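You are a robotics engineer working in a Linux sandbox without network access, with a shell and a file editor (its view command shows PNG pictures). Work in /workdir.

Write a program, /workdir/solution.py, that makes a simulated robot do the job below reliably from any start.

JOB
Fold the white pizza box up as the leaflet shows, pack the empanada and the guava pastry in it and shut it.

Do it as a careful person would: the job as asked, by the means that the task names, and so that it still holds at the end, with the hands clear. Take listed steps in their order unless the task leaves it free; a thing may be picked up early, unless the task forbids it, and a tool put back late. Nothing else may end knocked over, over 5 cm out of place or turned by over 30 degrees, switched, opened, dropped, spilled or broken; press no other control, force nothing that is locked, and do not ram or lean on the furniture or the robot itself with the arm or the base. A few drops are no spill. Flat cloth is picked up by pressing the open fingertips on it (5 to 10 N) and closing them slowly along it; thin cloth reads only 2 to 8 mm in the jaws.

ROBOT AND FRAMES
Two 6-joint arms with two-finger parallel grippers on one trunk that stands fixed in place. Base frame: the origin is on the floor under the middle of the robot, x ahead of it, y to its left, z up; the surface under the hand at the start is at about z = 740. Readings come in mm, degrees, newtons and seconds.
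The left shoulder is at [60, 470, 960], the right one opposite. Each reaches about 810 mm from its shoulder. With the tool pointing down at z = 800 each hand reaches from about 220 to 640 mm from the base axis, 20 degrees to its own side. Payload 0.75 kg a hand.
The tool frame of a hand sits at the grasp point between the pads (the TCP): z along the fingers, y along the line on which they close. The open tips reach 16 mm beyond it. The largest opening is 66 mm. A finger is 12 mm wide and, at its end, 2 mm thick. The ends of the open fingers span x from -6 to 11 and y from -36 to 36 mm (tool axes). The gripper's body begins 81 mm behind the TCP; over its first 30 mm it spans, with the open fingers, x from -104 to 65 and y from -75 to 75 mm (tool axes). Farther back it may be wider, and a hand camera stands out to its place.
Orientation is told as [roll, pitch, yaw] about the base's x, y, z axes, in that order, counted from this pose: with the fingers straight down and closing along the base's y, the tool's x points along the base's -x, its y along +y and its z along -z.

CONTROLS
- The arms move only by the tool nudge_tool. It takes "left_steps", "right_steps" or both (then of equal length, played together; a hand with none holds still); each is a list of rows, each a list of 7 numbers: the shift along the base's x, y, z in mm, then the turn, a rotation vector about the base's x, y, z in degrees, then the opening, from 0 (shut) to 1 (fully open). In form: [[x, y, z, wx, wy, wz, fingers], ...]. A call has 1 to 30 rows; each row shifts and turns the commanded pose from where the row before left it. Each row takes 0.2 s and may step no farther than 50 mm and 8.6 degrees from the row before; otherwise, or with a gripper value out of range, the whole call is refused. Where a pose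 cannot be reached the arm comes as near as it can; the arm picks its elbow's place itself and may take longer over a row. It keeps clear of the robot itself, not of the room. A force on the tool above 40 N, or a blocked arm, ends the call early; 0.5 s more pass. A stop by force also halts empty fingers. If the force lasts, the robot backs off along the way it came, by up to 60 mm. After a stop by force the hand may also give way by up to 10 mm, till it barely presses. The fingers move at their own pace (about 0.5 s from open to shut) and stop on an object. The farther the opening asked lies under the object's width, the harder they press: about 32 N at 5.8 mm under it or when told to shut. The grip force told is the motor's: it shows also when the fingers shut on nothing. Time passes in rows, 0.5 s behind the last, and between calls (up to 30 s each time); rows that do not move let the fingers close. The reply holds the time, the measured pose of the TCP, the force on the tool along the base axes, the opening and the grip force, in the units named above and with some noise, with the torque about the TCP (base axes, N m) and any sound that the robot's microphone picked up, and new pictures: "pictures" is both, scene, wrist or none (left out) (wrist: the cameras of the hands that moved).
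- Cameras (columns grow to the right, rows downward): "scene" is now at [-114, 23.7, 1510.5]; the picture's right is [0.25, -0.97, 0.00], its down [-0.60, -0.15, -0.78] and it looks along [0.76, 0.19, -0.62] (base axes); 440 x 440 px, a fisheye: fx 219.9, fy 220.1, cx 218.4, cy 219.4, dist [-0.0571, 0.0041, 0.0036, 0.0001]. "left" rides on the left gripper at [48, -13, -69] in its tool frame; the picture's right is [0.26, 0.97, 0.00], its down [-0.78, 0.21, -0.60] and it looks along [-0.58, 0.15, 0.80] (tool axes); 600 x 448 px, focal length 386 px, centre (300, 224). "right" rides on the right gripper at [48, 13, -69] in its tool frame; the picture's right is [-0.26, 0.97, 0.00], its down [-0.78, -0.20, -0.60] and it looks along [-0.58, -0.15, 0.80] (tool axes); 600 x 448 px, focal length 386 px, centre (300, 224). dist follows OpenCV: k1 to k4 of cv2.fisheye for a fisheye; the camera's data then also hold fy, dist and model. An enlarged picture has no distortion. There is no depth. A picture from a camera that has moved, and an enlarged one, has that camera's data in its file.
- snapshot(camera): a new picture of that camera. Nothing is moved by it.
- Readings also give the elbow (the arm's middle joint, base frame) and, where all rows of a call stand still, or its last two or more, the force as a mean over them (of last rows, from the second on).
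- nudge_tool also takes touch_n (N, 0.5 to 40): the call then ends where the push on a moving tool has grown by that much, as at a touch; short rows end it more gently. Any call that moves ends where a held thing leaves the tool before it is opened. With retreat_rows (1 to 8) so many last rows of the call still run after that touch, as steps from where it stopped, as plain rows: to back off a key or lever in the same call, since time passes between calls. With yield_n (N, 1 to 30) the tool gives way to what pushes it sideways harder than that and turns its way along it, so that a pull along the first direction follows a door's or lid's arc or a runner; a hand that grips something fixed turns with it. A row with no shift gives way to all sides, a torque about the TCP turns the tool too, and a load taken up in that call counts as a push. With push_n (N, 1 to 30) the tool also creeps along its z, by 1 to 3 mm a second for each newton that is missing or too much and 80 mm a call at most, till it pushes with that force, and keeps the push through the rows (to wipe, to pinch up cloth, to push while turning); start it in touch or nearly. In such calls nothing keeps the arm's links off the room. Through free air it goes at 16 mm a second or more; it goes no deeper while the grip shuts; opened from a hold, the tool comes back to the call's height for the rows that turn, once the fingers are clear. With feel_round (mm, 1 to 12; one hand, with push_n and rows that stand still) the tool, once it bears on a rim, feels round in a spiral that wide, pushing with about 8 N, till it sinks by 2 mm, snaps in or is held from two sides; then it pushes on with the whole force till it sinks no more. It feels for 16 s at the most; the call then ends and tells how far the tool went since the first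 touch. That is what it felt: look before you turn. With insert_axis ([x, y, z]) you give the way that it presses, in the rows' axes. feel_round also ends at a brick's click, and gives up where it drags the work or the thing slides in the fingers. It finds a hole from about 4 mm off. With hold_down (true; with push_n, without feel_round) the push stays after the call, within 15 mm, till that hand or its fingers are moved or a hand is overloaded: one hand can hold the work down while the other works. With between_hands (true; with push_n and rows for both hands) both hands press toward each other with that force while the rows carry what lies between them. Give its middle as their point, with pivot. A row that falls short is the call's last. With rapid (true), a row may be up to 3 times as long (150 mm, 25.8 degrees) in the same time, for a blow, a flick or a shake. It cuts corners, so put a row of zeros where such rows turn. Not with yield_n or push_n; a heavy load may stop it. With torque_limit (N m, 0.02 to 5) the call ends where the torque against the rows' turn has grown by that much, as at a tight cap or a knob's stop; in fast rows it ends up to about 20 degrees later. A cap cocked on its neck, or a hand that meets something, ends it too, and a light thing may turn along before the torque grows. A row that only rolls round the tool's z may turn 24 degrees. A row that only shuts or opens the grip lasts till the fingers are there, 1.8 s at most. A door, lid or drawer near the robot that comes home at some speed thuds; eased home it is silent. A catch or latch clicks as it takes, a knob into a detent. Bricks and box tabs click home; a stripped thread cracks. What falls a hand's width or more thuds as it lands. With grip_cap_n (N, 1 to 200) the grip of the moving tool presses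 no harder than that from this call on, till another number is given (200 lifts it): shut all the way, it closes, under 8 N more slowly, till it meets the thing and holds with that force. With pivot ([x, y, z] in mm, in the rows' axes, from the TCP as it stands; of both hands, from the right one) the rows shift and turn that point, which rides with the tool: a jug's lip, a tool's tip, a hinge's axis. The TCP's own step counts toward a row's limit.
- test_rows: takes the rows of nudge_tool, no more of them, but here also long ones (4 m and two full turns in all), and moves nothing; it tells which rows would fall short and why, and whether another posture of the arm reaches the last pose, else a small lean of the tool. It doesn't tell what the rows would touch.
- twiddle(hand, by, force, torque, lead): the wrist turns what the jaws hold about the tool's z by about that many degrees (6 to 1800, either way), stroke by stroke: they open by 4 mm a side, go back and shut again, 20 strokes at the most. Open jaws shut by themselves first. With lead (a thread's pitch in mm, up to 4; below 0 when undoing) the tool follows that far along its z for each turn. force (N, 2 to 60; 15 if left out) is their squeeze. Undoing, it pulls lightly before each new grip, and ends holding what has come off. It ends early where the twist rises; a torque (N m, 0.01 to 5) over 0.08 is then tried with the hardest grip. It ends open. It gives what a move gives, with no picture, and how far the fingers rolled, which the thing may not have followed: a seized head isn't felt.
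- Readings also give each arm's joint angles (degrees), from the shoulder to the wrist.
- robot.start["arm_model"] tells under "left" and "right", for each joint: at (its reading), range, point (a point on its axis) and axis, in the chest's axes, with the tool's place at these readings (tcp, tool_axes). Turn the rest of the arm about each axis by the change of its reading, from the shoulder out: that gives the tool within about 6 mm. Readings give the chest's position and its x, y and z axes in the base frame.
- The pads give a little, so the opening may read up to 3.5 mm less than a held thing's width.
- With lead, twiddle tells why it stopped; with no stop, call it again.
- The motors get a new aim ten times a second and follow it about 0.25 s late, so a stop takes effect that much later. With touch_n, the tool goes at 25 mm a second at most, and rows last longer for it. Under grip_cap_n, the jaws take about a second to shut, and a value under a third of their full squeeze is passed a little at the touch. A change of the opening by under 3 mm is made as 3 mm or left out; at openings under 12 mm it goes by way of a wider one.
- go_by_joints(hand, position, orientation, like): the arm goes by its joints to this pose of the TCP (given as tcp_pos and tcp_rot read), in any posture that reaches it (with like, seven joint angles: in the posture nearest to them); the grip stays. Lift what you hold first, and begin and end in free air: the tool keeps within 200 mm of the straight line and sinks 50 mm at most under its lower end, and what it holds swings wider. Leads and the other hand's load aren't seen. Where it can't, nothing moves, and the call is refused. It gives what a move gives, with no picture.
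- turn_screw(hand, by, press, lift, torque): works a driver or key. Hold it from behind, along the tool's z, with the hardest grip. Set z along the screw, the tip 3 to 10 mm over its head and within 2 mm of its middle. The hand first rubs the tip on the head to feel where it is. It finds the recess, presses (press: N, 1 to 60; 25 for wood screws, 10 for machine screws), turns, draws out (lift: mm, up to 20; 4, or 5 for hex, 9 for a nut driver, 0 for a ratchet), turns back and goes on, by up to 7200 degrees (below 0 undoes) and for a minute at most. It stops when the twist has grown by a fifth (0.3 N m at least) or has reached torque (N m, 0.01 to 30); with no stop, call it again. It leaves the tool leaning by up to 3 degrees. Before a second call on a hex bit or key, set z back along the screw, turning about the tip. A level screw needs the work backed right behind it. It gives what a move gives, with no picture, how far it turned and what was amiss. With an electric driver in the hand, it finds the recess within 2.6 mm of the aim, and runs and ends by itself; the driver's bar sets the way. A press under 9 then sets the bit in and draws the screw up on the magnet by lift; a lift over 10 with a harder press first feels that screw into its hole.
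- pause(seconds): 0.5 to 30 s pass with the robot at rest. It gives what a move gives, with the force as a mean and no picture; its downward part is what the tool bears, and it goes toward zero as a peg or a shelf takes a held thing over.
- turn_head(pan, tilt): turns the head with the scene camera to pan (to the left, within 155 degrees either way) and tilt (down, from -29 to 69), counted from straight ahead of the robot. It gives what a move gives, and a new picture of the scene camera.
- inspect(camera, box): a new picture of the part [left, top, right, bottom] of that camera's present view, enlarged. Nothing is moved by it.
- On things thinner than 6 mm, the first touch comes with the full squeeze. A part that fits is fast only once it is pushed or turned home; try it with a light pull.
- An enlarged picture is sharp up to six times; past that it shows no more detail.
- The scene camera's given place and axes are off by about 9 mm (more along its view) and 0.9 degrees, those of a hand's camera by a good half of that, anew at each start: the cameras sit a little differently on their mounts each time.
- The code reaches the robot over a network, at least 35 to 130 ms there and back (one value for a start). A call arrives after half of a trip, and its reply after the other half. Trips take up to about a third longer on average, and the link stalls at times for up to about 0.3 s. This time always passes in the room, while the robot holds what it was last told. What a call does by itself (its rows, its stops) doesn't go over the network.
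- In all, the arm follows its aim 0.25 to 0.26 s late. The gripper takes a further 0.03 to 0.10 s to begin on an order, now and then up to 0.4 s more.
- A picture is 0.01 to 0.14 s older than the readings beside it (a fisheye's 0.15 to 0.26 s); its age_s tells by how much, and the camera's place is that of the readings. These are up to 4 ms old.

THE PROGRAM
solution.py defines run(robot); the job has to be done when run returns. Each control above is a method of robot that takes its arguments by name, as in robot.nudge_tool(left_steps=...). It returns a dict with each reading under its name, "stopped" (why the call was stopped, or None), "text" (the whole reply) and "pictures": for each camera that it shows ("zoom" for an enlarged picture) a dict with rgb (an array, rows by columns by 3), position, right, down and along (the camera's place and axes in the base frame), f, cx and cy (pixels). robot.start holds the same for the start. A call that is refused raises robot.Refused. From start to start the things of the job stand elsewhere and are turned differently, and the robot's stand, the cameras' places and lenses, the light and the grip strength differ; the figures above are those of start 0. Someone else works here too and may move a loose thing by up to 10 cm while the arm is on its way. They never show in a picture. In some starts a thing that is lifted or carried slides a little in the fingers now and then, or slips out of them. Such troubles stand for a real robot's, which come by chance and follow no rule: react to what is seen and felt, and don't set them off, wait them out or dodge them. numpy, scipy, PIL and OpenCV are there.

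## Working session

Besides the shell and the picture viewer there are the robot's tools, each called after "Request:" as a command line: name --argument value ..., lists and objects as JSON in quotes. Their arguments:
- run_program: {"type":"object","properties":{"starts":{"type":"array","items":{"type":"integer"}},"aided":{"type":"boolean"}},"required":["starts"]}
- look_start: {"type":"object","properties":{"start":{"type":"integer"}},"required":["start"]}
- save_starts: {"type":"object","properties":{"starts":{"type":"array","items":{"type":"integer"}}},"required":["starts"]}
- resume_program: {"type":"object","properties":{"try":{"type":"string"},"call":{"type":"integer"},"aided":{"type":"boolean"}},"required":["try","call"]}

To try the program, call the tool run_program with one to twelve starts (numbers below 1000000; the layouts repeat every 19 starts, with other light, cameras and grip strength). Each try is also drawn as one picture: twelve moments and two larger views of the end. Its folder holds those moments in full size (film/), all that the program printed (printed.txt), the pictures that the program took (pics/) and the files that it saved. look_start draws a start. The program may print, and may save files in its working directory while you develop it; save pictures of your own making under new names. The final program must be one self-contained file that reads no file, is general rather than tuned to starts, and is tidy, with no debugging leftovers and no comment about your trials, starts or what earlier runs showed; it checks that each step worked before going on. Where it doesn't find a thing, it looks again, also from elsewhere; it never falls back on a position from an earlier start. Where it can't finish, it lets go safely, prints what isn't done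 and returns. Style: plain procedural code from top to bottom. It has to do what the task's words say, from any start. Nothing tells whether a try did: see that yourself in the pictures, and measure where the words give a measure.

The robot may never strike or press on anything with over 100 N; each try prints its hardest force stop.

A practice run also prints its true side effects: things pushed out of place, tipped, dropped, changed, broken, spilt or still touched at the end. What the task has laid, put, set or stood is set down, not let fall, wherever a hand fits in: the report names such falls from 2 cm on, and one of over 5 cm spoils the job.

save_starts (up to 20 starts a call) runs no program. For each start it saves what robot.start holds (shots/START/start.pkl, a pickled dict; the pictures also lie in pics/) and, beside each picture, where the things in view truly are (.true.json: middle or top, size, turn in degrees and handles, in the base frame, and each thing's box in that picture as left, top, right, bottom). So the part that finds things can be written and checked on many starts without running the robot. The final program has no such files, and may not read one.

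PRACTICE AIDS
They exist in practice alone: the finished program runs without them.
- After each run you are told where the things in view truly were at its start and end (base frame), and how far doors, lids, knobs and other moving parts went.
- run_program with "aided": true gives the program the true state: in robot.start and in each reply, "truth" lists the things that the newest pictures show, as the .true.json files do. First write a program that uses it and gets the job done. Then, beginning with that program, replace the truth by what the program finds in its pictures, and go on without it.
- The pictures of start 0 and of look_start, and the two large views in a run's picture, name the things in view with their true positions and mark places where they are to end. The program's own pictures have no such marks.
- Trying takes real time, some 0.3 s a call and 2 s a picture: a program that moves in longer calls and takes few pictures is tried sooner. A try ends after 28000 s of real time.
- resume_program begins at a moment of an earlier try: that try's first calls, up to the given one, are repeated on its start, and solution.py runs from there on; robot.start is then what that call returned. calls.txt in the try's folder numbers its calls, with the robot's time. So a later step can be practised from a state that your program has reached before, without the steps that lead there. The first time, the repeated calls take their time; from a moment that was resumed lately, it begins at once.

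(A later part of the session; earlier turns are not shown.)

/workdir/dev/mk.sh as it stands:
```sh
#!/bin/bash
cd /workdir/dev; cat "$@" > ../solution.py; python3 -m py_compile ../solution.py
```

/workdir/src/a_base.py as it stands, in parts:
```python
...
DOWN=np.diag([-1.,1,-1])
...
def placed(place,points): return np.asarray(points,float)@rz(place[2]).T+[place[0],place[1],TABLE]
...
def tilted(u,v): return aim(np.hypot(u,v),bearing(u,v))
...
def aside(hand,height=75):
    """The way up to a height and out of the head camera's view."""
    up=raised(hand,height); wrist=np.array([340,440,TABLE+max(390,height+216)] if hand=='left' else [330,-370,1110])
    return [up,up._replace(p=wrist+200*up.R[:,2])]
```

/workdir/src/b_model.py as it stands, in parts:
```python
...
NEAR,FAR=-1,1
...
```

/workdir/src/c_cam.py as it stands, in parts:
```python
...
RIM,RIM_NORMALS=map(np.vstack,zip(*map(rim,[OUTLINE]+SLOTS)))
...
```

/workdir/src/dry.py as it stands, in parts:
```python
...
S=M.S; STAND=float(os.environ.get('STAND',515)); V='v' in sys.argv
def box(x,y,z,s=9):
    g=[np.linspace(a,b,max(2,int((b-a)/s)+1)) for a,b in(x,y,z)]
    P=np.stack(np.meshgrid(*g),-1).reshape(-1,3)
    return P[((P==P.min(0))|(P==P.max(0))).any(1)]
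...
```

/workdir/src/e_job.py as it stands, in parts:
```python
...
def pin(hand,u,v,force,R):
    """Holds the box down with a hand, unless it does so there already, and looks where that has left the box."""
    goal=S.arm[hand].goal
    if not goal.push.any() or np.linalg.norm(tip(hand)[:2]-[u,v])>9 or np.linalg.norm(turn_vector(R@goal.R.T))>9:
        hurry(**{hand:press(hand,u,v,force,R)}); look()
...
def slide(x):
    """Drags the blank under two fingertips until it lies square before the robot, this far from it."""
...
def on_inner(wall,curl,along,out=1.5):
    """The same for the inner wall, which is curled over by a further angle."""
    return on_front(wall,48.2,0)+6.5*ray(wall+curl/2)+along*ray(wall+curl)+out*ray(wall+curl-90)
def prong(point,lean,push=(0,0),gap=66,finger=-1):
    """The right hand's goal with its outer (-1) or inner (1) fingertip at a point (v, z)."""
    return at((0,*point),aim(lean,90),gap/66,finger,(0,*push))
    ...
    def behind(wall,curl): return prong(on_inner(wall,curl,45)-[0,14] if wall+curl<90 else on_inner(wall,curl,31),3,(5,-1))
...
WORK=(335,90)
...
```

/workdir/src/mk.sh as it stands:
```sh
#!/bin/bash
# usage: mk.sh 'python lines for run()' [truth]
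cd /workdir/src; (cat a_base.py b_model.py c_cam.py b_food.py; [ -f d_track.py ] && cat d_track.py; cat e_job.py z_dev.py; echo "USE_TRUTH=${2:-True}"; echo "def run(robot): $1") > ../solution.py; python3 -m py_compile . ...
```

```bash
cd /workdir/src; cat e_job.py
```

```text
'## Holding and sliding the box'
def press(hand,u,v,force,R,over=70):
    """The way down to pressing on the card with the shut fingertips."""
    return [raised(hand,over)]+[at((u,v,z),R) for z in(over,22,7)]+[at((u,v,CARD),R,push=(0,0,-force))]*2
def pin(hand,u,v,force,R):
    """Holds the box down with a hand, unless it does so there already, and looks where that has left the box."""
    goal=S.arm[hand].goal
    if not goal.push.any() or np.linalg.norm(tip(hand)[:2]-[u,v])>9 or np.linalg.norm(turn_vector(R@goal.R.T))>9:
        hurry(**{hand:press(hand,u,v,force,R)}); look()
def braced(hand,force):
    """The holding hand's goal, leaning against a sideways force."""
    goal=S.arm[hand].goal; return goal._replace(push=goal.push*[0,0,1]+S.axes@force)
def step_back(*hands,height=75):
    """Takes hands up and out of the view."""
    hurry(**{hand:aside(hand,height) for hand in hands})
def foothold(hand,way,R):
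    """The point of the blank by which a hand can best drag it along a way."""
    def cost(point):
        tips=[placed(place,[*point,0]) for place in way]
        spans=np.array([reach(hand,p-16*R[:,2],R) for p in tips]); x=np.array(tips)[:,0]
        trouble=np.maximum(0,[spans-570,265-spans,275-x,x-450]).max()
        return 10*trouble+np.hypot(point[0],point[1]-(190 if hand=='left' else -55))
    return min(((u,v) for u in range(-60,61,15) for v in(range(100,260,15) if hand=='left' else range(-115,-40,15))),key=cost)
def slide(x):
    """Drags the blank under two fingertips until it lies square before the robot, this far from it."""
    target=np.array([x,*S.spot]); axes={'left':upright(0,0,0),'right':upright(42,90+target[2],target[2])}
    for attempt in range(4):
        miss=target-S.box
        if np.hypot(*miss[:2])<8 and abs(miss[2])<3: return
        way=np.linspace(S.box,target,2+int(abs(miss[2])/12)); feet={hand:foothold(hand,way,axes[hand]) for hand in SIDE}
        hurry(**{hand:press(hand,*feet[hand],9,axes[hand]) for hand in SIDE})
        drag={hand:[] for hand in SIDE}
        for place in way[1:]:
            set_box(place)
            for hand in SIDE: drag[hand].append(at((*feet[hand],CARD),axes[hand],push=(0,0,-9)))
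        go(step=15,**drag)
        step_back('left','right'); look()
    raise Hitch('the blank does not slide to its place')
def choose_spot():
    """Picks the y and the yaw at which the blank is folded, clear of the baking sheet under the food."""
    food=survey_food()
    S.spot=(170,0)
    if len(food)==2:
        a,b=(place[:2] for place in food.values()); sheet=around([*(a+b)/2,bearing(*(a-b))],(-110,110),(-75,75))[[0,1,3,2],:2].astype(np.float32)
        def cost(spot):
            points=np.vstack([placed([x,*spot],RIM[abs(RIM[:,0])<85]) for x in(335,410)])
            overlap=max(cv2.pointPolygonTest(sheet,point[:2].tolist(),True) for point in points)
            return 5*max(0,overlap+6)+spot[0]-2*spot[1]
        S.spot=min(((y,yaw) for y in range(170,201,10) for yaw in(0,-5,-10)),key=cost)
def get_ready():
    """Finds the blank, draws it to where both hands reach it, and calibrates on it."""
    for hand,s in SIDE.items(): jump(hand,[300,-430*s,1000],upright(0,0,30*s))
    find_blank(); choose_spot(); slide(335)
    return calibrate()
'## Side walls and ears'
def blade(heading,roll,along):
    """For the edge that faces a heading: a function that places the outer finger of the open hand, and that heading."""
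    outward=rz(heading)[:,0]
    def place(r,z,out=0,up=0,lean=12,grip=1):
        R=aim(lean,heading+180,roll)
        return at(rz(heading)@[r,along,z],R,grip,np.sign(R[:,1]@S.axes@outward),outward*out+[0,0,up])
    return place,outward
def curve(place,crease):
    """A function that places the finger on an arc round a crease, pushing toward it and along the arc."""
    def arc(angle,r,inward=0,onward=0,**how):
        c,s=cos_sin(angle); return place(crease+r*c,.5+r*s,-inward*c-onward*s,onward*c,**how)
    return arc
def scoop(hand,holder,place,outward,edge,length,force,lean,top=29,kink=0):
    """Bends a flat panel up by pushing on its cut edge, and then gets the fingertip under it."""
    force+=2*S.attempt; give=.4*force
    hurry(**{hand:[raised(hand,75),place(edge+9,75,lean=6),place(edge+9,20,lean=6)]})
    go(step=10,**{hand:[place(edge+9,4,lean=6),place(edge+9,.5,0,-3,lean=6)]})
    go(least=3,**{hand:place(edge,.5,-8,-2,lean=6),holder:braced(holder,outward*give)})
    edge=tip(hand)@outward; arc=curve(place,edge-length)
    go(step=length/19,**{hand:[arc(a,length-give*min(1,a/12)**.7-kink*(a/top)**2,force,lean=2) for a in np.array([.1,.28,.48,.76,1])*top]})
    go(step=10,**{hand:[place(edge+7,tip(hand)[2]*.8,lean=6),place(edge+9,7,lean=lean),place(edge+8,.5,0,-3,lean=lean)]})
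    go(least=3,**{hand:place(edge-2,.5,-5,-2,lean=lean)})
    return curve(place,tip(hand)@outward-length+1)
def fold_wall(side):
    """Raises a side wall and presses it far over for a while, so that it springs back to about upright."""
    name='wall',side
    slide(335 if side==FAR else 410)
    pin('right',5,-48,22,tilted(0,42))
    place,outward=blade(90-90*side,-90,8*side)
    if S.fold[name]<20:
        arc=scoop('left','right',place,outward,129,47.5,14,20)
        go(left=[arc(a,r,7,2,lean=20) for a,r in((10,46),(20,44.5),(32,43),(45,42))],step=4.5)
    else:
        arc=curve(place,81.5); angle=np.clip(S.fold[name]-30,2,50)
        hurry(left=[place(135,75,lean=20),arc(angle,58,lean=20),arc(angle,42,lean=20)])
    over=[arc(a,36,0,push,lean=20,grip=.5) for a,push in((100,3),(120,4),(135,6),(145,7))]
    go(left=[arc(60,38,2,lean=20),arc(80,36,lean=20)]+over,right=braced('right',NONE),step=9,rest=2)
    wait(8)
    go(left=[arc(130,36,lean=20,grip=.5),arc(100,38,lean=20,grip=.5),arc(60,42,grip=.5),place(112,70,grip=.5)])
    step_back('left'); look({name:84})
    return S.fold[name]>76
def ear_arc(side,end,R,grip=0):
    """A function that places the fingers beside an ear (`end`: -1 front, 1 back) that is folded in by an angle."""
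    def arc(angle,z=45,r=35):
        c,s=cos_sin(angle); return at((side*(83.5-r*s),end*(83.5+r*c),z),R,grip,depth=25)
    return arc
def fold_front_ear(side):
    """The left fingers back the wall while the right ones sweep its front ear in."""
    name='front ear',side
    if side==FAR:
        step_back('right'); look(); slide(340)
    pin('left',58*side,40,12,tilted(3,-16))
    arc=ear_arc(side,-1,tilted(15 if side==FAR else -5,22))
    hurry(right=[raised('right',70),arc(-55,95,46),arc(-55,45,46)])
    go(right=[arc(a) for a in(-25,0,20,50,75,93)],step=14,rest=4)
    go(right=[arc(65),arc(30),arc(25,95)])
    step_back('right'); look({name:57})
    return S.fold[name]>40
def fold_back_ear(side):
    """The left hand takes a back ear from above and turns it in."""
    name='back ear',side
    step_back('left'); pin('right',0,-30,18,tilted(0,35))
    def grip(angle,opening,z=47): return ear_arc(side,1,aim(0,0,side*(angle-90)),opening)(angle,z,30)
    start=S.fold[name]
    hurry(left=[grip(start,.7,100),grip(start,.7)])
    go(left=grip(start,0),rest=2)
    go(left=[grip(a,0) for a in np.linspace(start,108,6)[1:]],swing=8,rest=4)
    go(left=[grip(85,0),grip(62,0)],swing=8)
    go(left=grip(62,.6),rest=1)
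    step_back('left'); look({name:58})
    return S.fold[name]>40
'## The front wall, which rolls over the ears'
def ray(angle):
    c,s=cos_sin(angle); return np.array([-c,s])
def on_front(wall,along,out=1.5):
    """(v, z) of a point on the outside of the front wall when that is raised by an angle."""
    return [-86.3,CARD/2]+along*ray(wall)+out*ray(wall-90)
def on_inner(wall,curl,along,out=1.5):
    """The same for the inner wall, which is curled over by a further angle."""
    return on_front(wall,48.2,0)+6.5*ray(wall+curl/2)+along*ray(wall+curl)+out*ray(wall+curl-90)
def prong(point,lean,push=(0,0),gap=66,finger=-1):
    """The right hand's goal with its outer (-1) or inner (1) fingertip at a point (v, z)."""
    return at((0,*point),aim(lean,90),gap/66,finger,(0,*push))
def raise_front():
    """Scoops the front panels up, curls the inner wall over and raises the front wall."""
    step_back('right'); pin('left',0,42,16,tilted(3,-22))
    scoop('right','left',*blade(-90,0,0),186,99.7,12,30,34,5)
    def behind(wall,curl): return prong(on_inner(wall,curl,45)-[0,14] if wall+curl<90 else on_inner(wall,curl,31),3,(5,-1))
    go(right=[prong((-194,3),3)]+[behind(*x) for x in((2,20),(9,32),(13,48),(14,62),(14,78))],left=braced('left',NONE),step=7)
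    go(right=[behind(13,100),behind(12,122)],step=7,rest=8)
    go(right=[behind(12,90),prong((-178,36),15),prong((-160,4),45),prong((-131,2),45,(3,0))],step=15,swing=8)
    go(right=[prong(on_front(wall,43,2.5),45,-4*ray(wall-90)) for wall in(15,30,45,60,75,85)],step=10,rest=3)
    go(right=[prong(on_front(60,43),45),prong((-150,45),35),prong((-150,100),35)],step=20)
    step_back('right'); look({'front':41,'ridge':44,'inner':5})
    return S.fold['front']>25 and S.fold['ridge']+S.fold['inner']>30
def draw_near():
    """The holding left hand draws the box toward the right arm, now that the front panels are off the table."""
    for attempt in range(3):
        pin('left',0,42,16,tilted(3,-22))
        if np.hypot(*(S.box[:2]-WORK))<9: return
        u,v,_=tip('left'); set_box([*WORK,S.box[2]])
        go(left=at((u,v,CARD),tilted(3,-22),push=(0,0,-16)),step=10,rest=1); look()
    raise Hitch('the box does not slide')
WORK=(335,90)
def roll_front():
    """Rolls the inner wall down over the ears and clamps it to the front wall until its tabs click into the floor."""
    draw_near()
    def poke(wall,curl,force): return prong(on_inner(wall,curl,34,2),30,-force*ray(wall+curl-90),finger=1)
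    def clasp(wall,curl,clear=0,push=(8,-7)):
        point=on_inner(wall,curl,34); across=point-on_front(wall,18,1.5+clear)
        return prong(point,max(2,bearing(*across)),push,np.hypot(*across),1)
    def clamp(v,z,lean,opening): return at((0,v,z),aim(lean,90),opening)
    hurry(right=[prong((-135,130),30,finger=1),prong((-135,95),30,finger=1)])
    go(right=[prong((-135,70),30,finger=1),poke(45,60,0),poke(58,75,2),poke(62,92,4)],step=8)
    go(right=poke(66,115,7),step=6)
    go(right=[clasp(66+8*f,115+12*f,14*(1-f),(0,-7)) for f in np.linspace(.25,1,4)])
    go(right=[clasp(74+9*f,127+20*f) for f in np.linspace(.2,1,5)])
    go(right=[clasp(83+6*f,147+20*f) for f in np.linspace(.25,1,4)])
    go(right=[clamp(-80,16,0,.42),clamp(-80,12,-6,.42)],least=2,rest=2)
    go(right=clamp(-83,12,-6,0),rest=4)
    for squeeze,lean in((14,-4),(11,-4),(9,-4),(9,-1),(7,-7)):
        if 'click' in go(right=clamp(-85,12,lean,0),least=2,rest=6,grip_cap_n=squeeze)['text']: break
    go(right=clamp(-83,16,0,.5),rest=2,grip_cap_n=200)
    step_back('right'); look({'front':90,'ridge':80,'inner':100,('wall',NEAR):90,('wall',FAR):90,('front ear',NEAR):90,('front ear',FAR):90})
    return S.fold['front']>80
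'## Back wall, lid, wings and flap'
def hold_floor():
    """The right hand holds the box's floor down while the left one works on the lid."""
    if S.arm['left'].goal.push.any(): step_back('left')
    pin('right',0,-14,16,aim(24,90,-90))
def crease_back_ear(side):
    """Presses a back ear well over, so that it stays square to its wall and the back wall can close on it."""
    name='back ear',side
    hold_floor()
    arc=ear_arc(side,1,tilted(19 if side==FAR else -5,-22)); start=min(25,S.fold[name]-32)
    hurry(left=[raised('left',70),arc(start,95,42),arc(start,45,42)])
    go(left=[arc(a) for a in(50,75,95,110,122)],step=14,rest=2)
    wait(7)
    go(left=[arc(95),arc(65),arc(45),arc(45,95)])
    step_back('left'); look({name:92})
    return S.fold[name]>84
def lid_frame(wall,bend):
    """A point on the lid's crease and the lid's axes, when the back wall and the lid are folded by these angles."""
    return np.array([0,86.3,CARD/2])+rx(wall)@[0,47.7,0],rx(wall+bend)
def gripping(frame,crease,out,angle,inset,slant,opening,back,flip):
    """A grip on a panel that is folded by an angle round a crease of the lid; `out` points to its edge when flat."""
    origin,A=frame; out=np.array(out,float); line=np.cross(out,[0,0,1]); panel=A@turn(line*angle); c,s=cos_sin(slant)
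    z=-(out*c+abs(line)*s); y=np.array([0,0,-flip])
    return at(origin+A@crease+panel@(out*inset-z*back),S.axes@panel@np.c_[np.cross(y,z),y,z],opening)
def flap_grip(wall,bend,angle=0,opening=0,back=0): return gripping(lid_frame(wall,bend),[0,162,0],[0,1,0],angle,14,0,opening,back,1)
def holding_card(hand): return S.reply[hand+'_grip_width']>.9
def raise_back():
    """Loosens the lid from the table, takes it by its flap and raises the back wall with it."""
    hold_floor()
    place,outward=blade(90,0,0)
    if S.fold['back']+S.fold['lid']<8:
        hurry(left=[raised('left',70),place(343,70,lean=6),place(343,20,lean=6)])
        go(left=[place(343,4,lean=6),place(343,.5,0,-1,lean=6)],step=10)
        S.arm['left'].heading*=0
        go(left=place(332.5,tip('left')[2]+.2,-5-S.attempt,0,lean=6),least=3)
        arc=curve(place,tip('left')@outward-200.5)
        go(left=[arc(a,r,force+S.attempt,lean=lean) for a,r,force,lean in((1,200,5,6),(4,200,5,6),(10,199.5,5,8),(18,199,5,12),(27,198,4,16),(36,197,3,20),(44,197,2,26))],step=14,rest=5)
        go(left=[arc(30,200,lean=28),arc(16,204,lean=35),place(350,25,lean=45)],step=20)
        look({'lid':12})
        if S.fold['lid']<6: raise Hitch('the lid stays flat')
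        go(left=[place(345,4,lean=50),place(312,4,lean=52),place(308,30,lean=56),flap_grip(4,30,0,1)],step=14,swing=8)
        wall,bend=4,34
    else:
        wall,bend=S.fold['back'],S.fold['lid']
        hurry(left=[flap_grip(wall,bend,0,1,70),flap_grip(wall,bend,0,1)])
    go(left=flap_grip(wall,bend),rest=2)
    go(left=[flap_grip(*x) for x in((10,45),(20,60),(50,48),(75,34),(90,27)) if x[0]>wall],swing=8)
    wait(5)
    go(left=[flap_grip(72,26),flap_grip(54,25)])
    go(left=flap_grip(54,25,0,1),rest=2)
    go(left=flap_grip(54,25,0,1,60))
    step_back('left',height=290); look({'back':40,'lid':24})
    return S.fold['back']>25
def fold_wing(side):
    """Takes a wing of the lid by its end and twists it far over, so that it springs back to square."""
    name='wing',side
    hold_floor()
    frame=lid_frame(S.fold['back'],S.fold['lid']); start=S.fold[name]
    def grip(angle,opening,back=0): return gripping(frame,[77.5*side,128,0],[side,0,0],angle,24,62 if side==FAR else 64,opening,back,side)
    opening=1 if start<45 else .5
    hurry(left=[raised('left',290),grip(start,opening,90)])
    go(left=grip(start,opening))
    go(left=grip(start,0),rest=2)
    go(left=[grip(a,0) for a in np.linspace(start,160+2*S.attempt,8)[1:]],swing=8,rest=2)
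    wait(7)
    go(left=[grip(a,0) for a in(138,116,94)],swing=8)
    go(left=grip(94,.25),rest=1)
    go(left=grip(94,.25,90))
    step_back('left',height=290); look({name:88})
    return S.fold[name]>83
def fold_flap():
    """Takes the flap and bends it over while the lid is laid back, which leaves the box open for packing."""
    hold_floor()
    wall,bend,start=S.fold['back'],S.fold['lid'],S.fold['flap']
    def grip(share,angle,opening,back=0): return flap_grip(wall*share,8+(bend-8)*share,angle,opening,back)
    hurry(left=[raised('left',290),grip(1,start,1,60)])
    go(left=grip(1,start,1))
    go(left=grip(1,start,0),rest=2)
    go(left=[grip(share,max(start,125*(1-share)),0) for share in(.8,.6,.4,.2,0)],swing=8,rest=2)
    wait(5)
    wall,bend=40,24
    go(left=[grip(share,angle,0) for share,angle in((.15,100),(.3,80),(.42,72))],swing=8)
    go(left=grip(.42,72,.3),rest=1)
    go(left=grip(.42,72,.3,70))
    step_back('left',height=200); step_back('right'); look({'back':10,'lid':21,'flap':69})
    return S.fold['flap']>50
'## Packing'
def survey_food(wanted=tuple(FOOD)):
    """Looks with the head camera for the food: on the right of the table, and then all over it."""
    food={}
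    for x,y in(((250,660),(-430,-20)),((220,560),(-120,300)),((200,720),(-520,520))):
        for name,(place,_) in find_food(true_camera(head_picture(around(NONE,x,y)))).items(): food.setdefault(name,place)
        if all(name in food for name in wanted): break
    return food
def in_box(name,place):
    """The points of a piece that lies at a place, on the box's axes."""
    return (placed(place,FOOD[name])-on_box(0,0,0))@S.axes
def is_packed(name,place): return (abs(in_box(name,place)[:,:2]-[0,2])<69).all()
def food_grip(name,place):
    """The tool's axes for taking a piece across its width, and the way that its length points, to the left."""
    heading=(place[2]+30)%180-30; straight=np.sign(np.cos(np.radians(place[2]-heading)))
    usual=6*straight if name=='empanada' else 0
    def axes(cant): return rz(heading)@rx(-cant)@upright(17,0,0)
    cant=min(usual+np.array([0,4,-4,8,-8,12,-12]),key=lambda c:abs(c-usual)+max(0,reach('right',placed(place,[0,0,25]),axes(c))-585))
    return axes(cant),heading
def pack(name):
    """Takes a piece gently by its sides, carries it low to the box and sets it down on its side of the floor."""
    step_back('right'); look()
    food=survey_food((name,))
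    if name not in food: raise Hitch(f'the {name} is not to be seen')
    place=food[name]
    if is_packed(name,place):
        S.packed[name]=place; return True
    for attempt in range(3):
        R,heading=food_grip(name,place)
        above=free(placed(place,[0,0,15])-R@[-25,0,125],R)
        reply=hurry(right=above,rest=1,pictures='wrist')
        seen=find_food(true_camera(hand_picture('right',reply)))
        if name not in seen: raise Hitch(f'the {name} is not where it was')
        moved=np.linalg.norm(seen[name][0][:2]-place[:2]); place=seen[name][0]; note(name,food[name],seen[name])
        if moved<20: break
    R,heading=food_grip(name,place); low=33*abs(R[2,1])+(3.5 if name=='empanada' else 8)
    def over(place,R,z,opening): return Goal(placed(place,[0,0,z+low])-R@[3.4,0,16],R,opening,NONE,np.array([3.4,0,16]))
    go(right=over(place,R,45,1))
    go(right=over(place,R,4,1),step=10)
    go(right=over(place,R,4,0),rest=7,grip_cap_n=4)
    if not 40<S.reply['right_grip_width']<62: raise Hitch(f'the {name} is not in the jaws')
    spin=S.box[2]+90-heading; turned=rz(spin)@R
    if name=='empanada': u=33*np.sign(np.cos(np.radians(place[2]-heading)))
    else:
        other=in_box('empanada',S.packed['empanada'])[:,0]; side=-np.sign(other.mean())
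        u=side*np.clip((side*other).max()+38,24,34)
    def at_box(v,z,opening=0): return over(on_box(u,v,0).tolist()[:2]+[0],turned,z,opening)
    go(right=[over(place,R,12,0),over(place,R,38,0)],step=10)
    go(right=[at_box(-170,38),at_box(-160,62),at_box(2,62)],step=20,pictures='wrist')
    go(right=[at_box(2,12),at_box(2,CARD+.5)],step=8,rest=1)
    opening=min(1,(S.reply['right_grip_width']+9)/66)
    go(right=at_box(2,CARD+.5,opening),rest=2,grip_cap_n=200)
    go(right=at_box(2,60,opening),step=12)
    step_back('right'); look()
    seen=find_food(true_camera(head_picture(around(S.box,(-100,130),(-110,110)))),CARD); note(seen)
    S.packed[name]=seen[name][0] if name in seen else [*on_box(u,2,0)[:2],place[2]+spin]
    return True
'## Shutting'
def shut_lid():
    """The left hand pushes the back wall up and the lid down; the right one holds the box, then tucks the flap in."""
    def horn(v,z,force=0,brace=0,gap=16): return at((0,v,z),aim(42,90),gap/66,1,(0,brace,-force))
    def outside(wall,bend,along,clear=0):
        origin,A=lid_frame(wall,bend); return origin+A@[0,along,-2.5-clear],A[:,2]
    def shove(wall,bend,along,lean,gap=0,clear=0,force=0):
        point,normal=outside(wall,bend,along,clear); return at(point,aim(lean,-90),gap/66,-1,normal*force)
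    def clasp(bend,force=4,behind=4,wall=90):
        low=[0,86.3,CARD/2]+rx(wall)@[0,30,-2]
        along=min(np.arange(30,70,.25),key=lambda r:abs(np.linalg.norm(outside(wall,bend,r)[0]-low)-66))
        point,normal=outside(wall,bend,along); across=point-low
        return at(point,aim(bearing(-across[1],across[2]),-90),1,-1,normal*force-[0,behind,0])
    def tuck(bend,flap,along=20,clear=0):
        origin,A=lid_frame(90,bend); return at(origin+A@([0,162,0]+rx(flap)@[0,along,-2.5-clear]),aim(45,90))
    wall,bend=S.fold['back'],S.fold['lid']
    behind=[at((0,330,190),aim(55,-90)),shove(wall,bend,200,60,0,45),shove(wall,bend,140,60,0,35)]
    hurry(right=[raised('right',80),horn(-105,80),horn(-97,58)],left=[raised('left',190)]+behind)
    go(right=[horn(-75,58),horn(-75,46,10)],step=8,rest=2); look()
    pushes=[(wall+12,bend+3,128,60,0,1),(45,26,110,60,10,1.5),(62,30,85,62,35,2),(75,33,62,64,60,3)]
    go(left=[shove(w,max(b,bend),along,lean,gap,0,force) for w,b,along,lean,gap,force in pushes if w>wall+8],right=horn(-75,46,10,2),step=20)
    go(left=[clasp(max(34,bend),wall=82)]+[clasp(b) for b in(38,50,58) if b>bend],right=horn(-75,46,10,6),step=8)
    go(left=clasp(59,0,0),right=horn(-75,46,5),least=2)
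    go(right=horn(-75,48,gap=30),least=3)
    go(right=[horn(-77,60,gap=30),horn(-110,72,gap=30),at((0,-150,90),aim(45,90))],step=14)
    look({'back':88,'lid':50})
    bend=S.fold['lid']+S.fold['back']-90; flap=S.fold['flap']
    go(right=tuck(bend,flap,clear=22),step=20)
    go(right=[tuck(bend,flap+5),tuck(bend+4,88),tuck(64,97),tuck(73,100),tuck(78,100,17),tuck(82,98,13)],left=[clasp(bend,2,1),clasp(bend+4,3,4),clasp(64,4,6),clasp(73,5,6),clasp(78,6,6),clasp(83,6,5)],step=8,rest=1)
    look({'back':90,'lid':83,'flap':95})
    go(right=[tuck(82,98,12,15),at((0,-125,100),aim(45,90))],left=clasp(84,6,1),step=14)
    go(left=clasp(90,12,1),step=5,rest=3)
    wait(5)
    go(left=raised('left',45),step=4)
    step_back('left','right',height=130); wait(3); look({'lid':91,'flap':88})
    return S.fold['back']>80 and S.fold['lid']+S.fold['back']>172
'## The job'
STEPS=[('get the blank ready',get_ready),('fold the far side wall',fold_wall,FAR),('fold the near side wall',fold_wall,NEAR),
 ('fold the far front ear',fold_front_ear,FAR),('fold the near front ear',fold_front_ear,NEAR),('fold the near back ear',fold_back_ear,NEAR),('fold the far back ear',fold_back_ear,FAR),
 ('raise the front wall',raise_front),('roll the front wall in',roll_front),('crease the far back ear',crease_back_ear,FAR),('crease the near back ear',crease_back_ear,NEAR),
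 ('raise the back wall',raise_back),('fold the far wing',fold_wing,FAR),('fold the near wing',fold_wing,NEAR),('fold the flap',fold_flap),
 ('pack the empanada',pack,'empanada'),('pack the guava pastry',pack,'pastry'),('shut the lid',shut_lid)]
def let_go():
    """Opens what grips, draws both hands back along their fingers and takes them out of the way."""
    for hand,arm in S.arm.items():
        for attempt in range(3):
            try:
                stay(hand); opening=min(1,(S.reply[hand+'_grip_width']+12)/66)
                go(grip_cap_n=200,rest=2,**{hand:arm.goal._replace(grip=opening)})
                go(step=15,**{hand:arm.goal._replace(p=arm.goal.p-50*arm.goal.R[:,2]+[0,0,10])})
                step_back(hand,height=250 if hand=='left' else 120)
                jump(hand,*arm.goal[:2])
                break
            except Hitch as hitch: print('while letting go:',hitch)
def work(step,*arguments):
    """Tries a step until it has worked, three times at the most."""
    for S.attempt in range(3):
        try:
            if S.attempt and step is not get_ready: look()
            if step(*arguments): return True
        except Hitch as hitch:
            print('hitch:',hitch); let_go()
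    return False
def run(robot):
    begin(robot)
    for done,(_,*step) in enumerate(STEPS):
        if not work(*step):
            let_go(); print('Not done:',', '.join(what for what,*_ in STEPS[done:])); return
    print('The box is folded, packed and shut.')
```

```bash
cd /workdir/src; cat b_food.py z_dev.py dry.py
```

```text
'## Finding the food'
def food_points(name):
    """Points whose hull is the piece: x is its length, and the empanada's round side faces y."""
    if name=='pastry':
        return np.array([(i*x,j*y,z) for i in(-1,1) for j in(-1,1) for x,y in((45,23),(42,26)) for z in(1,21.5)])
    c,s=cos_sin(np.arange(0,181,10))
    return np.vstack([np.c_[r*c,y+(r if r<55 else 56)*s,0*c+z] for r,y,z in((55,-28,1),(55,-28,5),(42,-25,13),(26,-21,19.5))])
FOOD={name:food_points(name) for name in('pastry','empanada')}
AROUND=np.array(cos_sin(np.arange(0,360,7.5)))
def on_level(camera,pixel,height):
    """The point at a height over the table that a pixel shows."""
    ray=camera['along']+((pixel[0]-camera['cx'])*camera['right']+(pixel[1]-camera['cy'])*camera['down'])/camera['f']
    return camera['position']+ray*(TABLE+height-camera['position'][2])/ray[2]
def warmth(camera):
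    """How much more orange than most of the picture each pixel is."""
    red,green,blue=np.log(cv2.GaussianBlur(camera['rgb'].astype(np.float32),(0,0),1)+12).transpose(2,0,1)
    warm=2*red-green-blue; lit=red>np.percentile(red,90)-.9
    return np.where(lit,warm-np.median(warm[lit]),0)
def orange_patches(camera):
    """The pixels of each orange patch that is big enough for a piece of food."""
    warm=warmth(camera); seen=[]
    for level in(1.,.8,.65,.5,.38):
        count,labels=cv2.connectedComponents(cv2.morphologyEx((warm>level).astype(np.uint8),cv2.MORPH_OPEN,np.ones((5,5))))
        for label in range(1,count):
            pixels=np.argwhere(labels==label)[:,::-1]; middle=on_level(camera,pixels.mean(0),15)
            area=len(pixels)*((middle-camera['position'])@camera['along']/camera['f'])**2
            if 1800<area<9000: seen.append((pixels,middle))
    return seen
def fit_food(camera,name,pixels,middle,floor):
    """The place (x, y, yaw) at which the piece's outline covers the patch best, and the mean misfit in mm."""
    extent=(cv2.convexHull(pixels.astype(np.int32))[:,0]@AROUND).max(0)+.5
    scale=(middle-camera['position'])@camera['along']/camera['f']
    def misfits(place): return ((project(camera,placed(place,FOOD[name]+[0,0,floor]))@AROUND).max(0)-extent)*scale
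    first=min(([*middle[:2],yaw] for yaw in range(0,360,15)),key=lambda place:misfits(place).std())
    fit=least_squares(misfits,first,loss='soft_l1',max_nfev=20)
    return fit.x,abs(fit.fun).mean()
def find_food(camera,floor=4):
    """The pieces that a picture shows, each with its place."""
    best={}
    for pixels,middle in orange_patches(camera):
        if not(190<middle[0]<720 and abs(middle[1])<480): continue
        fits={name:fit_food(camera,name,pixels,middle,floor) for name in FOOD}
        name=min(fits,key=lambda k:fits[k][1])
        if fits[name][1]<best.get(name,(0,3.))[1]: best[name]=fits[name]
    return best
import pickle,sys,glob,time,traceback
np.set_printoptions(precision=1,suppress=True,linewidth=220,legacy='1.25')
DRY=None
def note(*a):
    with open('log.txt','a') as f: f.write(' '.join('%.2f'%x if isinstance(x,(float,np.floating)) else str(x) for x in a).replace('array','')+'\n')
print=lambda *a:note('PRINT',*a)
SHORT={('wall',-1):('LS','left side'),('wall',1):('RS','right side'),('back ear',-1):('LBE','left back ear'),('back ear',1):('RBE','right back ear'),('front ear',-1):('LFE','left front ear'),('front ear',1):('RFE','right front ear'),'back':('BW','back wall'),'front':('FW','front wall'),'ridge':('WT','wall top'),'inner':('IW','inner wall'),'lid':('LID','lid'),'flap':('FLAP','lid flap'),('wing',-1):('LW','left lid wing'),('wing',1):('RW','right lid wing')}
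def things(r): return {x['name']:x for x in r.get('truth') or []}
def angles(r):
    T=things(r); b=T.get('white pizza box'); new={k:T['white pizza box '+n]['now'] for k,(_,n) in SHORT.items() if 'white pizza box '+n in T}
    out=[f"{SHORT[k][0]}={v:.0f}" for k,v in new.items() if abs(v-S.shown.get(k,0))>1.5]
    S.shown.update({k:v for k,v in new.items() if abs(v-S.shown.get(k,0))>1.5}); S.true.update(new)
    for k,n in(('box','white pizza box'),('emp','empanada'),('pas','guava pastry')):
        if n in T:
            v=(*map(int,T[n]['centre']),int(T[n]['yaw']),T[n]['tilt']); S.true[k]=v
            if abs(np.subtract(v,S.shown.get(k,(0,)*5))).max()>1: out.append(f'{k}={v}'.replace(' ','')); S.shown[k]=v
    if out: note('     >',*out)
def true_place(T):
    P,Q=([[0,0]],[T['white pizza box']['centre'][:2]]) if 'white pizza box' in T else ([],[])
    for n,p in(('left side',(-81.5,0)),('right side',(81.5,0)),('front wall',(0,-86.3)),('back wall',(0,86.3))):
        if 'white pizza box '+n in T: P.append(p); Q.append(T['white pizza box '+n]['pivot'][:2])
    if len(P)<2: return None
    P,Q=np.array(P,float)@[1,1j],np.array(Q,float)@[1,1j]
    a=np.angle(((Q-Q.mean())*np.conj(P-P.mean())).sum()); c=Q.mean()-P.mean()*np.exp(1j*a)
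    return np.array([c.real,c.imag,np.degrees(a)])
def save():
    pickle.dump({k:(v if k!='arm' else {h:dict(vars(a),goal=tuple(a.goal)) for h,a in v.items()}) for k,v in vars(S).items() if k not in('robot','reply','raw')},open(f'st_{S.n}.pkl','wb'))
def restore(robot,run,n):
    S.robot=robot; S.reply=robot.start
    for k,v in pickle.load(open(glob.glob(f'/workdir/runs/{run}*/st_{n}.pkl')[0],'rb')).items():
        setattr(S,k,{h:SimpleNamespace(**dict(a,goal=Goal(*a['goal']))) for h,a in v.items()} if k=='arm' else v)
_call,_go,_calibrate,_head_picture,_hand_picture=call,go,calibrate,head_picture,hand_picture
def call(name,**kw):
    S.n+=1; r=S.raw=_call(name,**kw)
    extra=[l for l in r.get('text','').split('\n') if l and not l.startswith(('stops so','left_','right_','t:','chest','head','left joints','right joints'))]
    if extra and name in('nudge_tool','go_by_joints','pause'): note('   text:',*[e[:230] for e in extra])
    if name!='nudge_tool': angles(r)
    return r
def caller():
    f=sys._getframe(2)
    while f.f_code.co_name in('hurry','go','step_back','head_picture'): f=f.f_back
    return f'{f.f_code.co_name[:12]}:{f.f_lineno-f.f_code.co_firstlineno}'
def go(left=None,right=None,**kw):
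    tag=caller(); S.tag=tag
    try: return _go(left,right,**kw)
    finally:
        for h,w in(('left',left),('right',right)):
            if w and hasattr(S,'box') and not DRY:
                g=S.arm[h].goal; t=tip(h); f=lambda x,k=0:','.join('%.*f'%(k,y) for y in x)
                if t[2]<260: note(S.n,tag,h[0],f(t),'e',f(t-S.axes.T@(g.p+g.R@g.point-on_box(0,0,0))),'F',f(S.axes.T@np.array(S.reply[h+'_wrist_force'])),'w%.0f/%.0f'%(S.reply[h+'_grip_width'],S.reply[h+'_finger_force']))
        if not DRY: angles(S.raw)
def keep(kind,picture,**more):
    if not DRY: pickle.dump(dict({k:v for k,v in picture.items() if k not in('white','dark','rgb')},png=cv2.imencode('.png',picture['rgb'])[1],head=S.head,things=things(S.raw),bias=S.bias,box=getattr(S,'box',None),fold=dict(S.fold),true=dict(S.true),**more),open(f'{kind}_{S.n:03d}.pkl','wb'))
def head_picture(points):
    p=_head_picture(points); S.last=None; keep('zoom',p,tag=caller(),expected=getattr(S,'expected',None)); return p
def hand_picture(hand,reply):
    p=_hand_picture(hand,reply); keep(hand,p,offset=S.arm[hand].offset,mount=S.arm[hand].mount); return p
def calibrate():
    ok=_calibrate(); t=true_place(things(S.raw))
    if t is not None: S.bias=S.box-t; note('bias',S.bias)
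    return ok
_look=globals().get('look')
def look(expected={}):
    S.expected=expected
    if DRY: S.fold.update(expected); return
    if S.bias is None and S.stage==0: find_blank(); return
    if _look and not USE_TRUTH: _look(expected)
    else:
        S.fold.update(expected)
        head_picture(around(S.box,(-150,190),(-215,370)))
        t=true_place(things(S.raw))
        if t is not None: set_box(t+S.bias)
        S.fold.update({k:v for k,v in S.true.items() if k in S.fold})
    t=true_place(things(S.raw))
    if t is not None and not USE_TRUTH: note('   look',caller(),'err',S.box-S.bias-t,*[f'{SHORT[k][0]}={S.fold[k]:.0f}({S.true[k]:.0f})' for k in SHORT if k in S.true and abs(S.fold[k]-S.true[k])>4 and 'white pizza box '+SHORT[k][1] in things(S.raw)])
def dev_run(robot,first=0,last=99,resume=None,tries=2):
    try:
        if resume: restore(robot,*resume)
        else: S.n=0; S.true={}; S.shown={}; S.bias=None; begin(robot)
        for S.stage,(what,step,*arguments) in list(enumerate(STEPS))[first:last+1]:
            save(); note('==',S.stage,what,'call',S.n,'t',S.reply.get('t'),'cpu',time.process_time(),time.strftime('%T'))
            for S.attempt in range(tries):
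                try:
                    if S.attempt: note('RETRY',what)
                    if S.attempt and step is not get_ready: look()
                    if step(*arguments): break
                except Hitch as hitch: note('HITCH',what,S.tag,hitch); let_go()
            else: note('FAILED',what); return
        save(); note('== END call',S.n,'t',S.reply.get('t'),time.strftime('%T'))
    except Exception as e:
        note('CRASH',repr(e),[(f.name,f.lineno) for f in traceback.extract_tb(e.__traceback__)])
        if DRY: raise
"""usage: dry.py first last [v] [start]; dry run of the steps with a fake robot: reach, joints, clearances"""
import sys,numpy as np,importlib.util,os,json,cv2
from scipy.spatial import cKDTree
os.chdir('/tmp')
spec=importlib.util.spec_from_file_location('sol','/workdir/solution.py'); M=importlib.util.module_from_spec(spec); spec.loader.exec_module(M)
S=M.S; STAND=float(os.environ.get('STAND',515)); V='v' in sys.argv
def box(x,y,z,s=9):
    g=[np.linspace(a,b,max(2,int((b-a)/s)+1)) for a,b in(x,y,z)]
    P=np.stack(np.meshgrid(*g),-1).reshape(-1,3)
    return P[((P==P.min(0))|(P==P.max(0))).any(1)]
BODY={h:np.vstack([box((-32,30),(-60,60),(-106,-81)),box((-24,24),(-75,75),(-104,-81)),box((-104,-58),(-21,21),(-125,-88)),box((-60,-30),(-12,12),(-135,-110)),box((36,65),(13*s-12,13*s+12),(-100,-62)),box((-30,30),(-30,30),(-215,-111),14)]) for h,s in M.SIDE.items()}
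def fingers(g,z0=16):
    Z=np.arange(z0,-81,-6.); F=[]
    x0,x1,t=(np.interp(-Z,[-16,-5,6,20,40,60,80],v) for v in([-1.5,-5,-9,-14,-20,-25,-28],[8.3,10,13,15,18,20,20],[2,6.5,11,17,26,35,42]))
    return np.array([(x,k*(33*g+y),z) for k in(-1,1) for i,z in enumerate(Z) for x in np.linspace(x0[i],x1[i],4) for y in(0,t[i])])
def cloud(h,p,R,g):
    q=M.inverse(h,p,R); P=M.chain(h,q)[0]; ring=np.vstack([np.eye(3),-np.eye(3)])*28
    return np.vstack([np.vstack([BODY[h],fingers(g)])@R.T+p,(np.linspace(P[2],P[3],12)[:,None]+ring).reshape(-1,3)]),q
FLAT={}
for k,(_,_,_,poly) in M.PANELS.items():
    p=np.array(poly,np.float32); Q=np.stack(np.meshgrid(*[np.linspace(a,b,int((b-a)/4)+2) for a,b in zip(p.min(0),p.max(0))]),-1).reshape(-1,2)
    Q=Q[[cv2.pointPolygonTest(p,(float(x),float(y)),False)>=0 for x,y in Q]]; FLAT[k]=np.c_[Q,np.full(len(Q),1.45)]
def card():
    C={k:FLAT[k]@A.T+t for k in FLAT for A,t in[M.panel_pose(k,S.fold)]}; C={k:v[v[:,2]>8] for k,v in C.items()}
    return np.vstack(list(C.values())+[[[0,0,-999]]]),sum([[k]*len(v) for k,v in C.items()],[])+['floor']
T=[0]
def check(way):
    n=len(next(iter(way.values()))); rep={h:dict(reach=0,near=999,plate=999,stand=999,low=999,q=[M.inverse(h,*S.arm[h].goal[:2])],card=(999,'')) for h in way}; gap=999
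    CP,names=card(); tree=cKDTree(CP)
    for i in range(n):
        C={}
        for h,a in S.arm.items():
            p,R,g=(way[h][i] if h in way else a.goal)[:3]; C[h],q=cloud(h,p,R,g)
            if h in way:
                r=rep[h]; P=C[h]; d=M.reach(h,p,R); r['reach']=max(r['reach'],d); r['near']=min(r['near'],d); r['q'].append(q)
                r['plate']=min(r['plate'],np.hypot(np.maximum(P[:,0]-184,0),np.maximum(P[:,2]-833,0)).min())
                k=(P[:,2]<1015)&(P[:,1]>-110); r['stand']=min(r['stand'],(STAND+.3*(P[k,2]-740)-P[k,0]).min() if k.any() else 999)
                B=P[:len(BODY[h])]; r['low']=min(r['low'],B[:,2].min()-740)
                d,j=tree.query((np.vstack([BODY[h],fingers(g,-35)])@R.T+p-M.on_box(0,0,0))@S.axes,distance_upper_bound=30)
                if d.min()<r['card'][0]: r['card']=(d.min(),M.SHORT.get(names[j[d.argmin()]],'-')[0])
        gap=min(gap,cKDTree(C['left']).query(C['right'],distance_upper_bound=99)[0].min())
    out=f'{T[0]:5.1f} {S.tag:15s} n{n:<3d} gap{min(gap,99):3.0f}{"!" if gap<12 else " "}'
    for h,r in rep.items():
        q=np.array(r['q']); bad=abs(np.diff(q,axis=0)).max()>28 or abs(q[:,5]).max()>170 or abs(q[:,3]).max()>170 or q[:,4].max()>125 or q[:,4].min()<10
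        out+=f" | {h[0]} r{r['near']:.0f}{'!' if r['near']<125 else ''}-{r['reach']:.0f}{'!' if r['reach']>592 else ''} pl{r['plate']:.0f}{'!' if r['plate']<6 else ''} st{r['stand']:.0f}{'!' if r['stand']<6 else ''} lo{r['low']:.0f} {r['card'][1]}{r['card'][0]:.0f}{'!' if r['card'][0]<5 else ''} q{np.round(q[-1]).astype(int)}{f'! dq{abs(np.diff(q,axis=0)).max():.0f} q5min{q[:,4].min():.0f}' if bad else ''}".replace('  ',' ')
    if '!' in out or V: print(out)
M.DRY=True; M.save=lambda *a:None; M.note=lambda *a:print(*a[:3],'t=%.0f'%T[0]) if a[0] in('==','HITCH','FAILED') and (V or a[0]!='==') else None
_steps=M.in_steps
def in_steps(*a): w=_steps(*a); check(w); return w
M.in_steps=in_steps
def call(name,**kw):
    S.n+=1
    if name=='nudge_tool': T[0]+=.6+.2*len(kw.get('left_steps') or kw['right_steps'])
    if name=='pause': T[0]+=kw['seconds']
    for h,a in S.arm.items(): a.q=M.inverse(h,*a.goal[:2])-a.offset
    S.reply=dict(stopped=None,text='click',right_grip_width=52,left_grip_width=2); return S.reply
M.call=call
def setup(start):
    Tr={t['name']:t for c in('scene','right','left') for t in json.load(open(f'/workdir/shots/{start}/pics/000_{c}.true.json'))['things']}
    pl=lambda n:np.array([*Tr[n]['centre'][:2],Tr[n]['yaw']])
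    food={'empanada':pl('empanada'),'pastry':pl('guava pastry')}
    M.survey_food=lambda *a:food; M.find_food=lambda c,floor=4:{k:(v,0) for k,v in food.items()} if floor==4 else {}
    M.true_camera=M.hand_picture=M.head_picture=lambda *a:None
    M.find_blank=lambda:None if hasattr(S,'box') else M.set_box(pl('white pizza box'))
    def cal():
        M.step_back('left','right')
        for lean,toward,roll,distance,v in((5,90,75,330,70),(12,150,35,270,60),(15,20,110,280,90)):
            M.hurry(**{hand:M.view_pose(hand,M.on_box(0,50-s*v,0),M.upright(lean,toward*s,roll*s),distance) for hand,s in M.SIDE.items()})
        M.step_back('left','right'); return True
    M.calibrate=cal
import pickle
first,last=int(sys.argv[1]),int(sys.argv[2]); starts=[int(x) for x in sys.argv[3:] if x.isdigit()] or [9]
for start in starts:
    vars(S).clear(); T[0]=0; setup(start); robot=type('R',(),{'start':pickle.load(open(f'/workdir/shots/{start}/start.pkl','rb'))})
    M.in_steps=_steps; V0=V; V=False
    if first: M.dev_run(robot,0,first-1)
    M.in_steps=in_steps; V=V0; M.restore=lambda *a:None
    M.dev_run(robot,first,last,(0,0) if first else None); print('start',start,'spot',S.spot,'time %.0f'%T[0])
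```

```bash
cd /workdir/src; python3 - <<'E'
import re
def sub(f,a,b,n=1):
    s=open(f).read(); assert a in s,(f,a); open(f,'w').write(s.replace(a,b) if n==0 else s.replace(a,b,n))
sub('dry.py','k=(P[:,2]<1015)','k=(P[:,2]<1005)'); sub('dry.py','STAND+.3*','STAND+.48*')
sub('e_job.py','slide(340)','slide(345)')
sub('e_job.py',"def behind(wall,curl): return prong(on_inner(wall,curl,45)-[0,14] if wall+curl<90 else on_inner(wall,curl,31),3,(5,-1))","def behind(wall,curl): return prong(on_inner(wall,curl,45)-[0,14] if wall+curl<90 else on_inner(wall,curl,31),max(3,.2*curl-3),(5,-1))")
sub('e_job.py','tilted(3,-22)','tilted(3,-26)',0)
sub('a_base.py',"    return [up,up._replace(p=wrist+200*up.R[:,2])]","    return [up,up._replace(p=wrist+200*up.R[:,2])]")
sub('b_food.py','(1.,.8,.65,.5,.38)','(.8,.6,.45,.3)')
E
./mk.sh 'dev_run(robot,0,17)'; python3 dry.py 0 17 9
```

```text
 28.0 scoop:4         n3   gap 11! | l r499-500 pl192 st34 lo82 999 q[ 36 45 80  4 60 -56]
 29.2 scoop:5         n3   gap 11! | l r492-497 pl183 st37 lo82 999 q[ 37 44 83  4 59 -55] | r r533-533 pl94 st99 lo25 999 q[58 57 68 51 27 17]
 30.4 scoop:7         n12  gap 11! | l r472-485 pl167 st48 lo82 999 q[ 39 38 89  2 54 -52]
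 39.0 fold_wall:13    n10  gap 12! | l r485-516 pl158 st55 lo92 999 q[ 38 41 85 13 70 -59] | r r533-533 pl94 st99 lo25 999 q[58 57 68 51 27 17]
104.0 slide:12        n5   gap 99  | l r309-358 pl99 st62 lo81 999 q[ 21 20 130  0 29 21] | r r530-560 pl99 st42 lo25 RFE5! q[57 56 69 53 27 15]
125.2 fold_front_e:7  n14  gap 65  | r r325-497 pl5! st226 lo81 LFE24 q[68 44 82 21 37 53]
217.6 roll_front:11   n6   gap 95  | r r430-449 pl89 st117 lo50 IW2! q[52 39 96 59 26 1]
219.4 roll_front:12   n5   gap 50  | r r459-507 pl89 st122 lo69 IW0! q[57 45 78 12 45 49]
221.0 roll_front:13   n4   gap 25  | r r522-550 pl89 st130 lo96 IW1! q[60 52 61 1 64 59]
222.4 roll_front:14   n4   gap 11! | r r552-575 pl89 st127 lo87 IW1! q[61 60 48 -3 77 62]
228.0 roll_front:18   n1   gap 25  | r r552-552 pl89 st130 lo94 IW2! q[60 53 60 0 67 60]
238.8 crease_back_:5  n8   gap 73  | l r320-343 pl130 st104 lo72 RBE29 q[ 34 25 123 62  8 -27]! dq20 q5min8
241.0 crease_back_:6  n7   gap 22  | l r341-365 pl113 st108 lo72 RBE15 q[ 42 28 117 29  7 14]! dq11 q5min6
250.4 crease_back_:8  n5   gap 35  | l r342-351 pl113 st111 lo72 RBE19 q[ 36 17 122 27 14 11]! dq21 q5min6
303.4 fold_wing:10    n21  gap 99  | l r304-512 pl125 st20 lo185 FLAP1! q[ 34  -3 131  -7  22 -114]
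315.6 fold_wing:12    n9   gap 99  | l r318-443 pl136 st155 lo202 FLAP1! q[ 34 16 97 -3 66 -58]
328.4 fold_wing:10    n21  gap 99  | l r186-371 pl70 st193 lo187 FLAP1! q[ 26  8 117 26 73 -11]
340.6 fold_wing:12    n9   gap 99  | l r342-371 pl97 st203 lo204 FLAP1! q[ 48 -3 123  2 61 -40]
353.2 fold_flap:8     n10  gap 99  | l r337-370 pl89 st119 lo54 LID0! q[ 41 31 116 -34 68 64]
361.2 fold_flap:11    n6   gap 99  | l r331-359 pl89 st127 lo76 LID0! q[ 30  6 123 -14 59 38]
363.0 fold_flap:12    n1   gap 99  | l r339-339 pl127 st173 lo184 FLAP0! q[ 30  6 123 -14 59 38]
364.0 fold_flap:13    n3   gap 99  | l r349-373 pl144 st184 lo206 FLAP0! q[ 33  0 115 -12 72 37]
370.8 pack:11         n23  gap 99  | r r322-350 pl105 st999 lo167 999 q[ 31  9 121 23 51 -79]! dq351 q5min48
413.8 pack:34         n12  gap 99  | r r325-592! pl129 st150 lo132 999 q[ 20 -6 127 20 55 -81]
423.0 shut_lid:19     n13  gap 99  | l r279-296 pl90 st120 lo48 FLAP1! q[ 18 28 133 98 60 -68] | r r436-436 pl90 st122 lo63 999 q[ 50 38 99 73 27 -13]
426.2 shut_lid:20     n10  gap 99  | l r299-320 pl89 st107 lo18 LID0! q[ 30 24 127 89 39 -49] | r r436-436 pl90 st122 lo63 999 q[ 50 38 99 73 27 -13]
start 9 spot (170, 0) time 454
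```

```bash
cd /workdir/src; cat > ed.py <<'E'
def sub(f,a,b,n=1):
    s=open(f).read(); assert a in s,(f,a); open(f,'w').write(s.replace(a,b) if n==0 else s.replace(a,b,n))
E
python3 - <<'E'
from ed import sub
sub('a_base.py',"    return [up,up._replace(p=wrist+200*up.R[:,2])]","    R=up.R if hand=='left' else DOWN\n    return [up,up._replace(p=wrist+200*R[:,2],R=R)]")
sub('e_job.py',"target=np.array([x,*S.spot]);","target=S.spot+[x,0,0];")
sub('e_job.py',"    S.spot=(170,0)\n","    ahead=np.clip(S.box[0]-410,0,28); S.spot=np.array([ahead,170,0])\n")
sub('e_job.py',"placed([x,*spot],RIM","placed(spot+[x,0,0],RIM")
sub('e_job.py',"+spot[0]-2*spot[1]","+spot[1]-2*spot[2]")
sub('e_job.py',"min(((y,yaw) for y","min((np.array([ahead,y,yaw]) for y")
sub('e_job.py',"slide(335 if side==FAR else 410)","slide(333 if side==FAR else 407)")
sub('e_job.py',"slide(335)","slide(333)")
sub('e_job.py',"slide(345)","slide(348)")
sub('e_job.py',"    for attempt in range(3):\n        pin('left',0,42","    target=[335+S.spot[0],90]\n    for attempt in range(3):\n        pin('left',0,42")
sub('e_job.py',"S.box[:2]-WORK","S.box[:2]-target"); sub('e_job.py',"[*WORK,","[*target,"); sub('e_job.py',"WORK=(335,90)\n","")
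E
./mk.sh 'dev_run(robot,0,17)'; STAND=620 python3 dry.py 0 17 14 | grep -v "FLAP[01]!\|IW[0-2]!\|LID0!" | cut -c1-200
```

```text
 30.2 scoop:4         n3   gap 11! | l r521-521 pl218 st113 lo82 999 q[ 35 48 73  4 64 -57]
 31.4 scoop:5         n3   gap 11! | l r513-518 pl209 st116 lo82 999 q[ 35 47 76  4 62 -57] | r r547-547 pl120 st178 lo25 999 q[55 59 62 48 31 19]
 32.6 scoop:7         n12  gap 11! | l r493-506 pl193 st127 lo82 999 q[ 37 41 83  1 58 -54]
 41.2 fold_wall:13    n10  gap 12! | l r506-538 pl182 st134 lo92 999 q[ 36 45 78 12 74 -59] | r r547-547 pl120 st178 lo25 999 q[55 59 62 48 31 19]
116.4 fold_front_e:7  n15  gap 62  | r r325-606! pl143 st103 lo76 RFE25 q[49 74 21 3 59 48]! dq33 q5min47
120.0 fold_front_e:8  n10  gap 38  | r r567-595! pl159 st114 lo76 RFE20 q[57 63 43 -1 47 57]
191.0 scoop:7         n14  gap 78  | r r571-599! pl130 st188 lo84 RFE24 q[58 66 29 1 84 58]
249.4 crease_back_:6  n7   gap 22  | l r364-387 pl140 st185 lo72 RBE15 q[ 39 30 112 28 10 13]! dq8 q5min9
258.8 crease_back_:8  n5   gap 35  | l r365-373 pl140 st188 lo72 RBE19 q[ 33 20 117 27 17  9]! dq13 q5min9
412.0 pack:29         n18  gap 99  | r r472-607! pl139 st166 lo103 999 q[ 56 73 13  9 81 -34]
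416.2 pack:30         n9   gap 99  | r r604-606! pl130 st196 lo68 IW17 q[ 56 74 20 10 71 -36]
418.8 pack:32         n1   gap 99  | r r604-604! pl130 st196 lo68 RS9 q[ 56 74 20 10 71 -36]
420.0 pack:33         n5   gap 99  | r r604-607! pl135 st202 lo79 RS19 q[ 56 73 13  9 80 -34]
421.6 pack:34         n13  gap 99  | r r325-607! pl141 st227 lo132 999 q[ 20 -6 127  0 59 20]! dq35 q5min51
start 14 spot [ 28. 170.   0.] time 462
```

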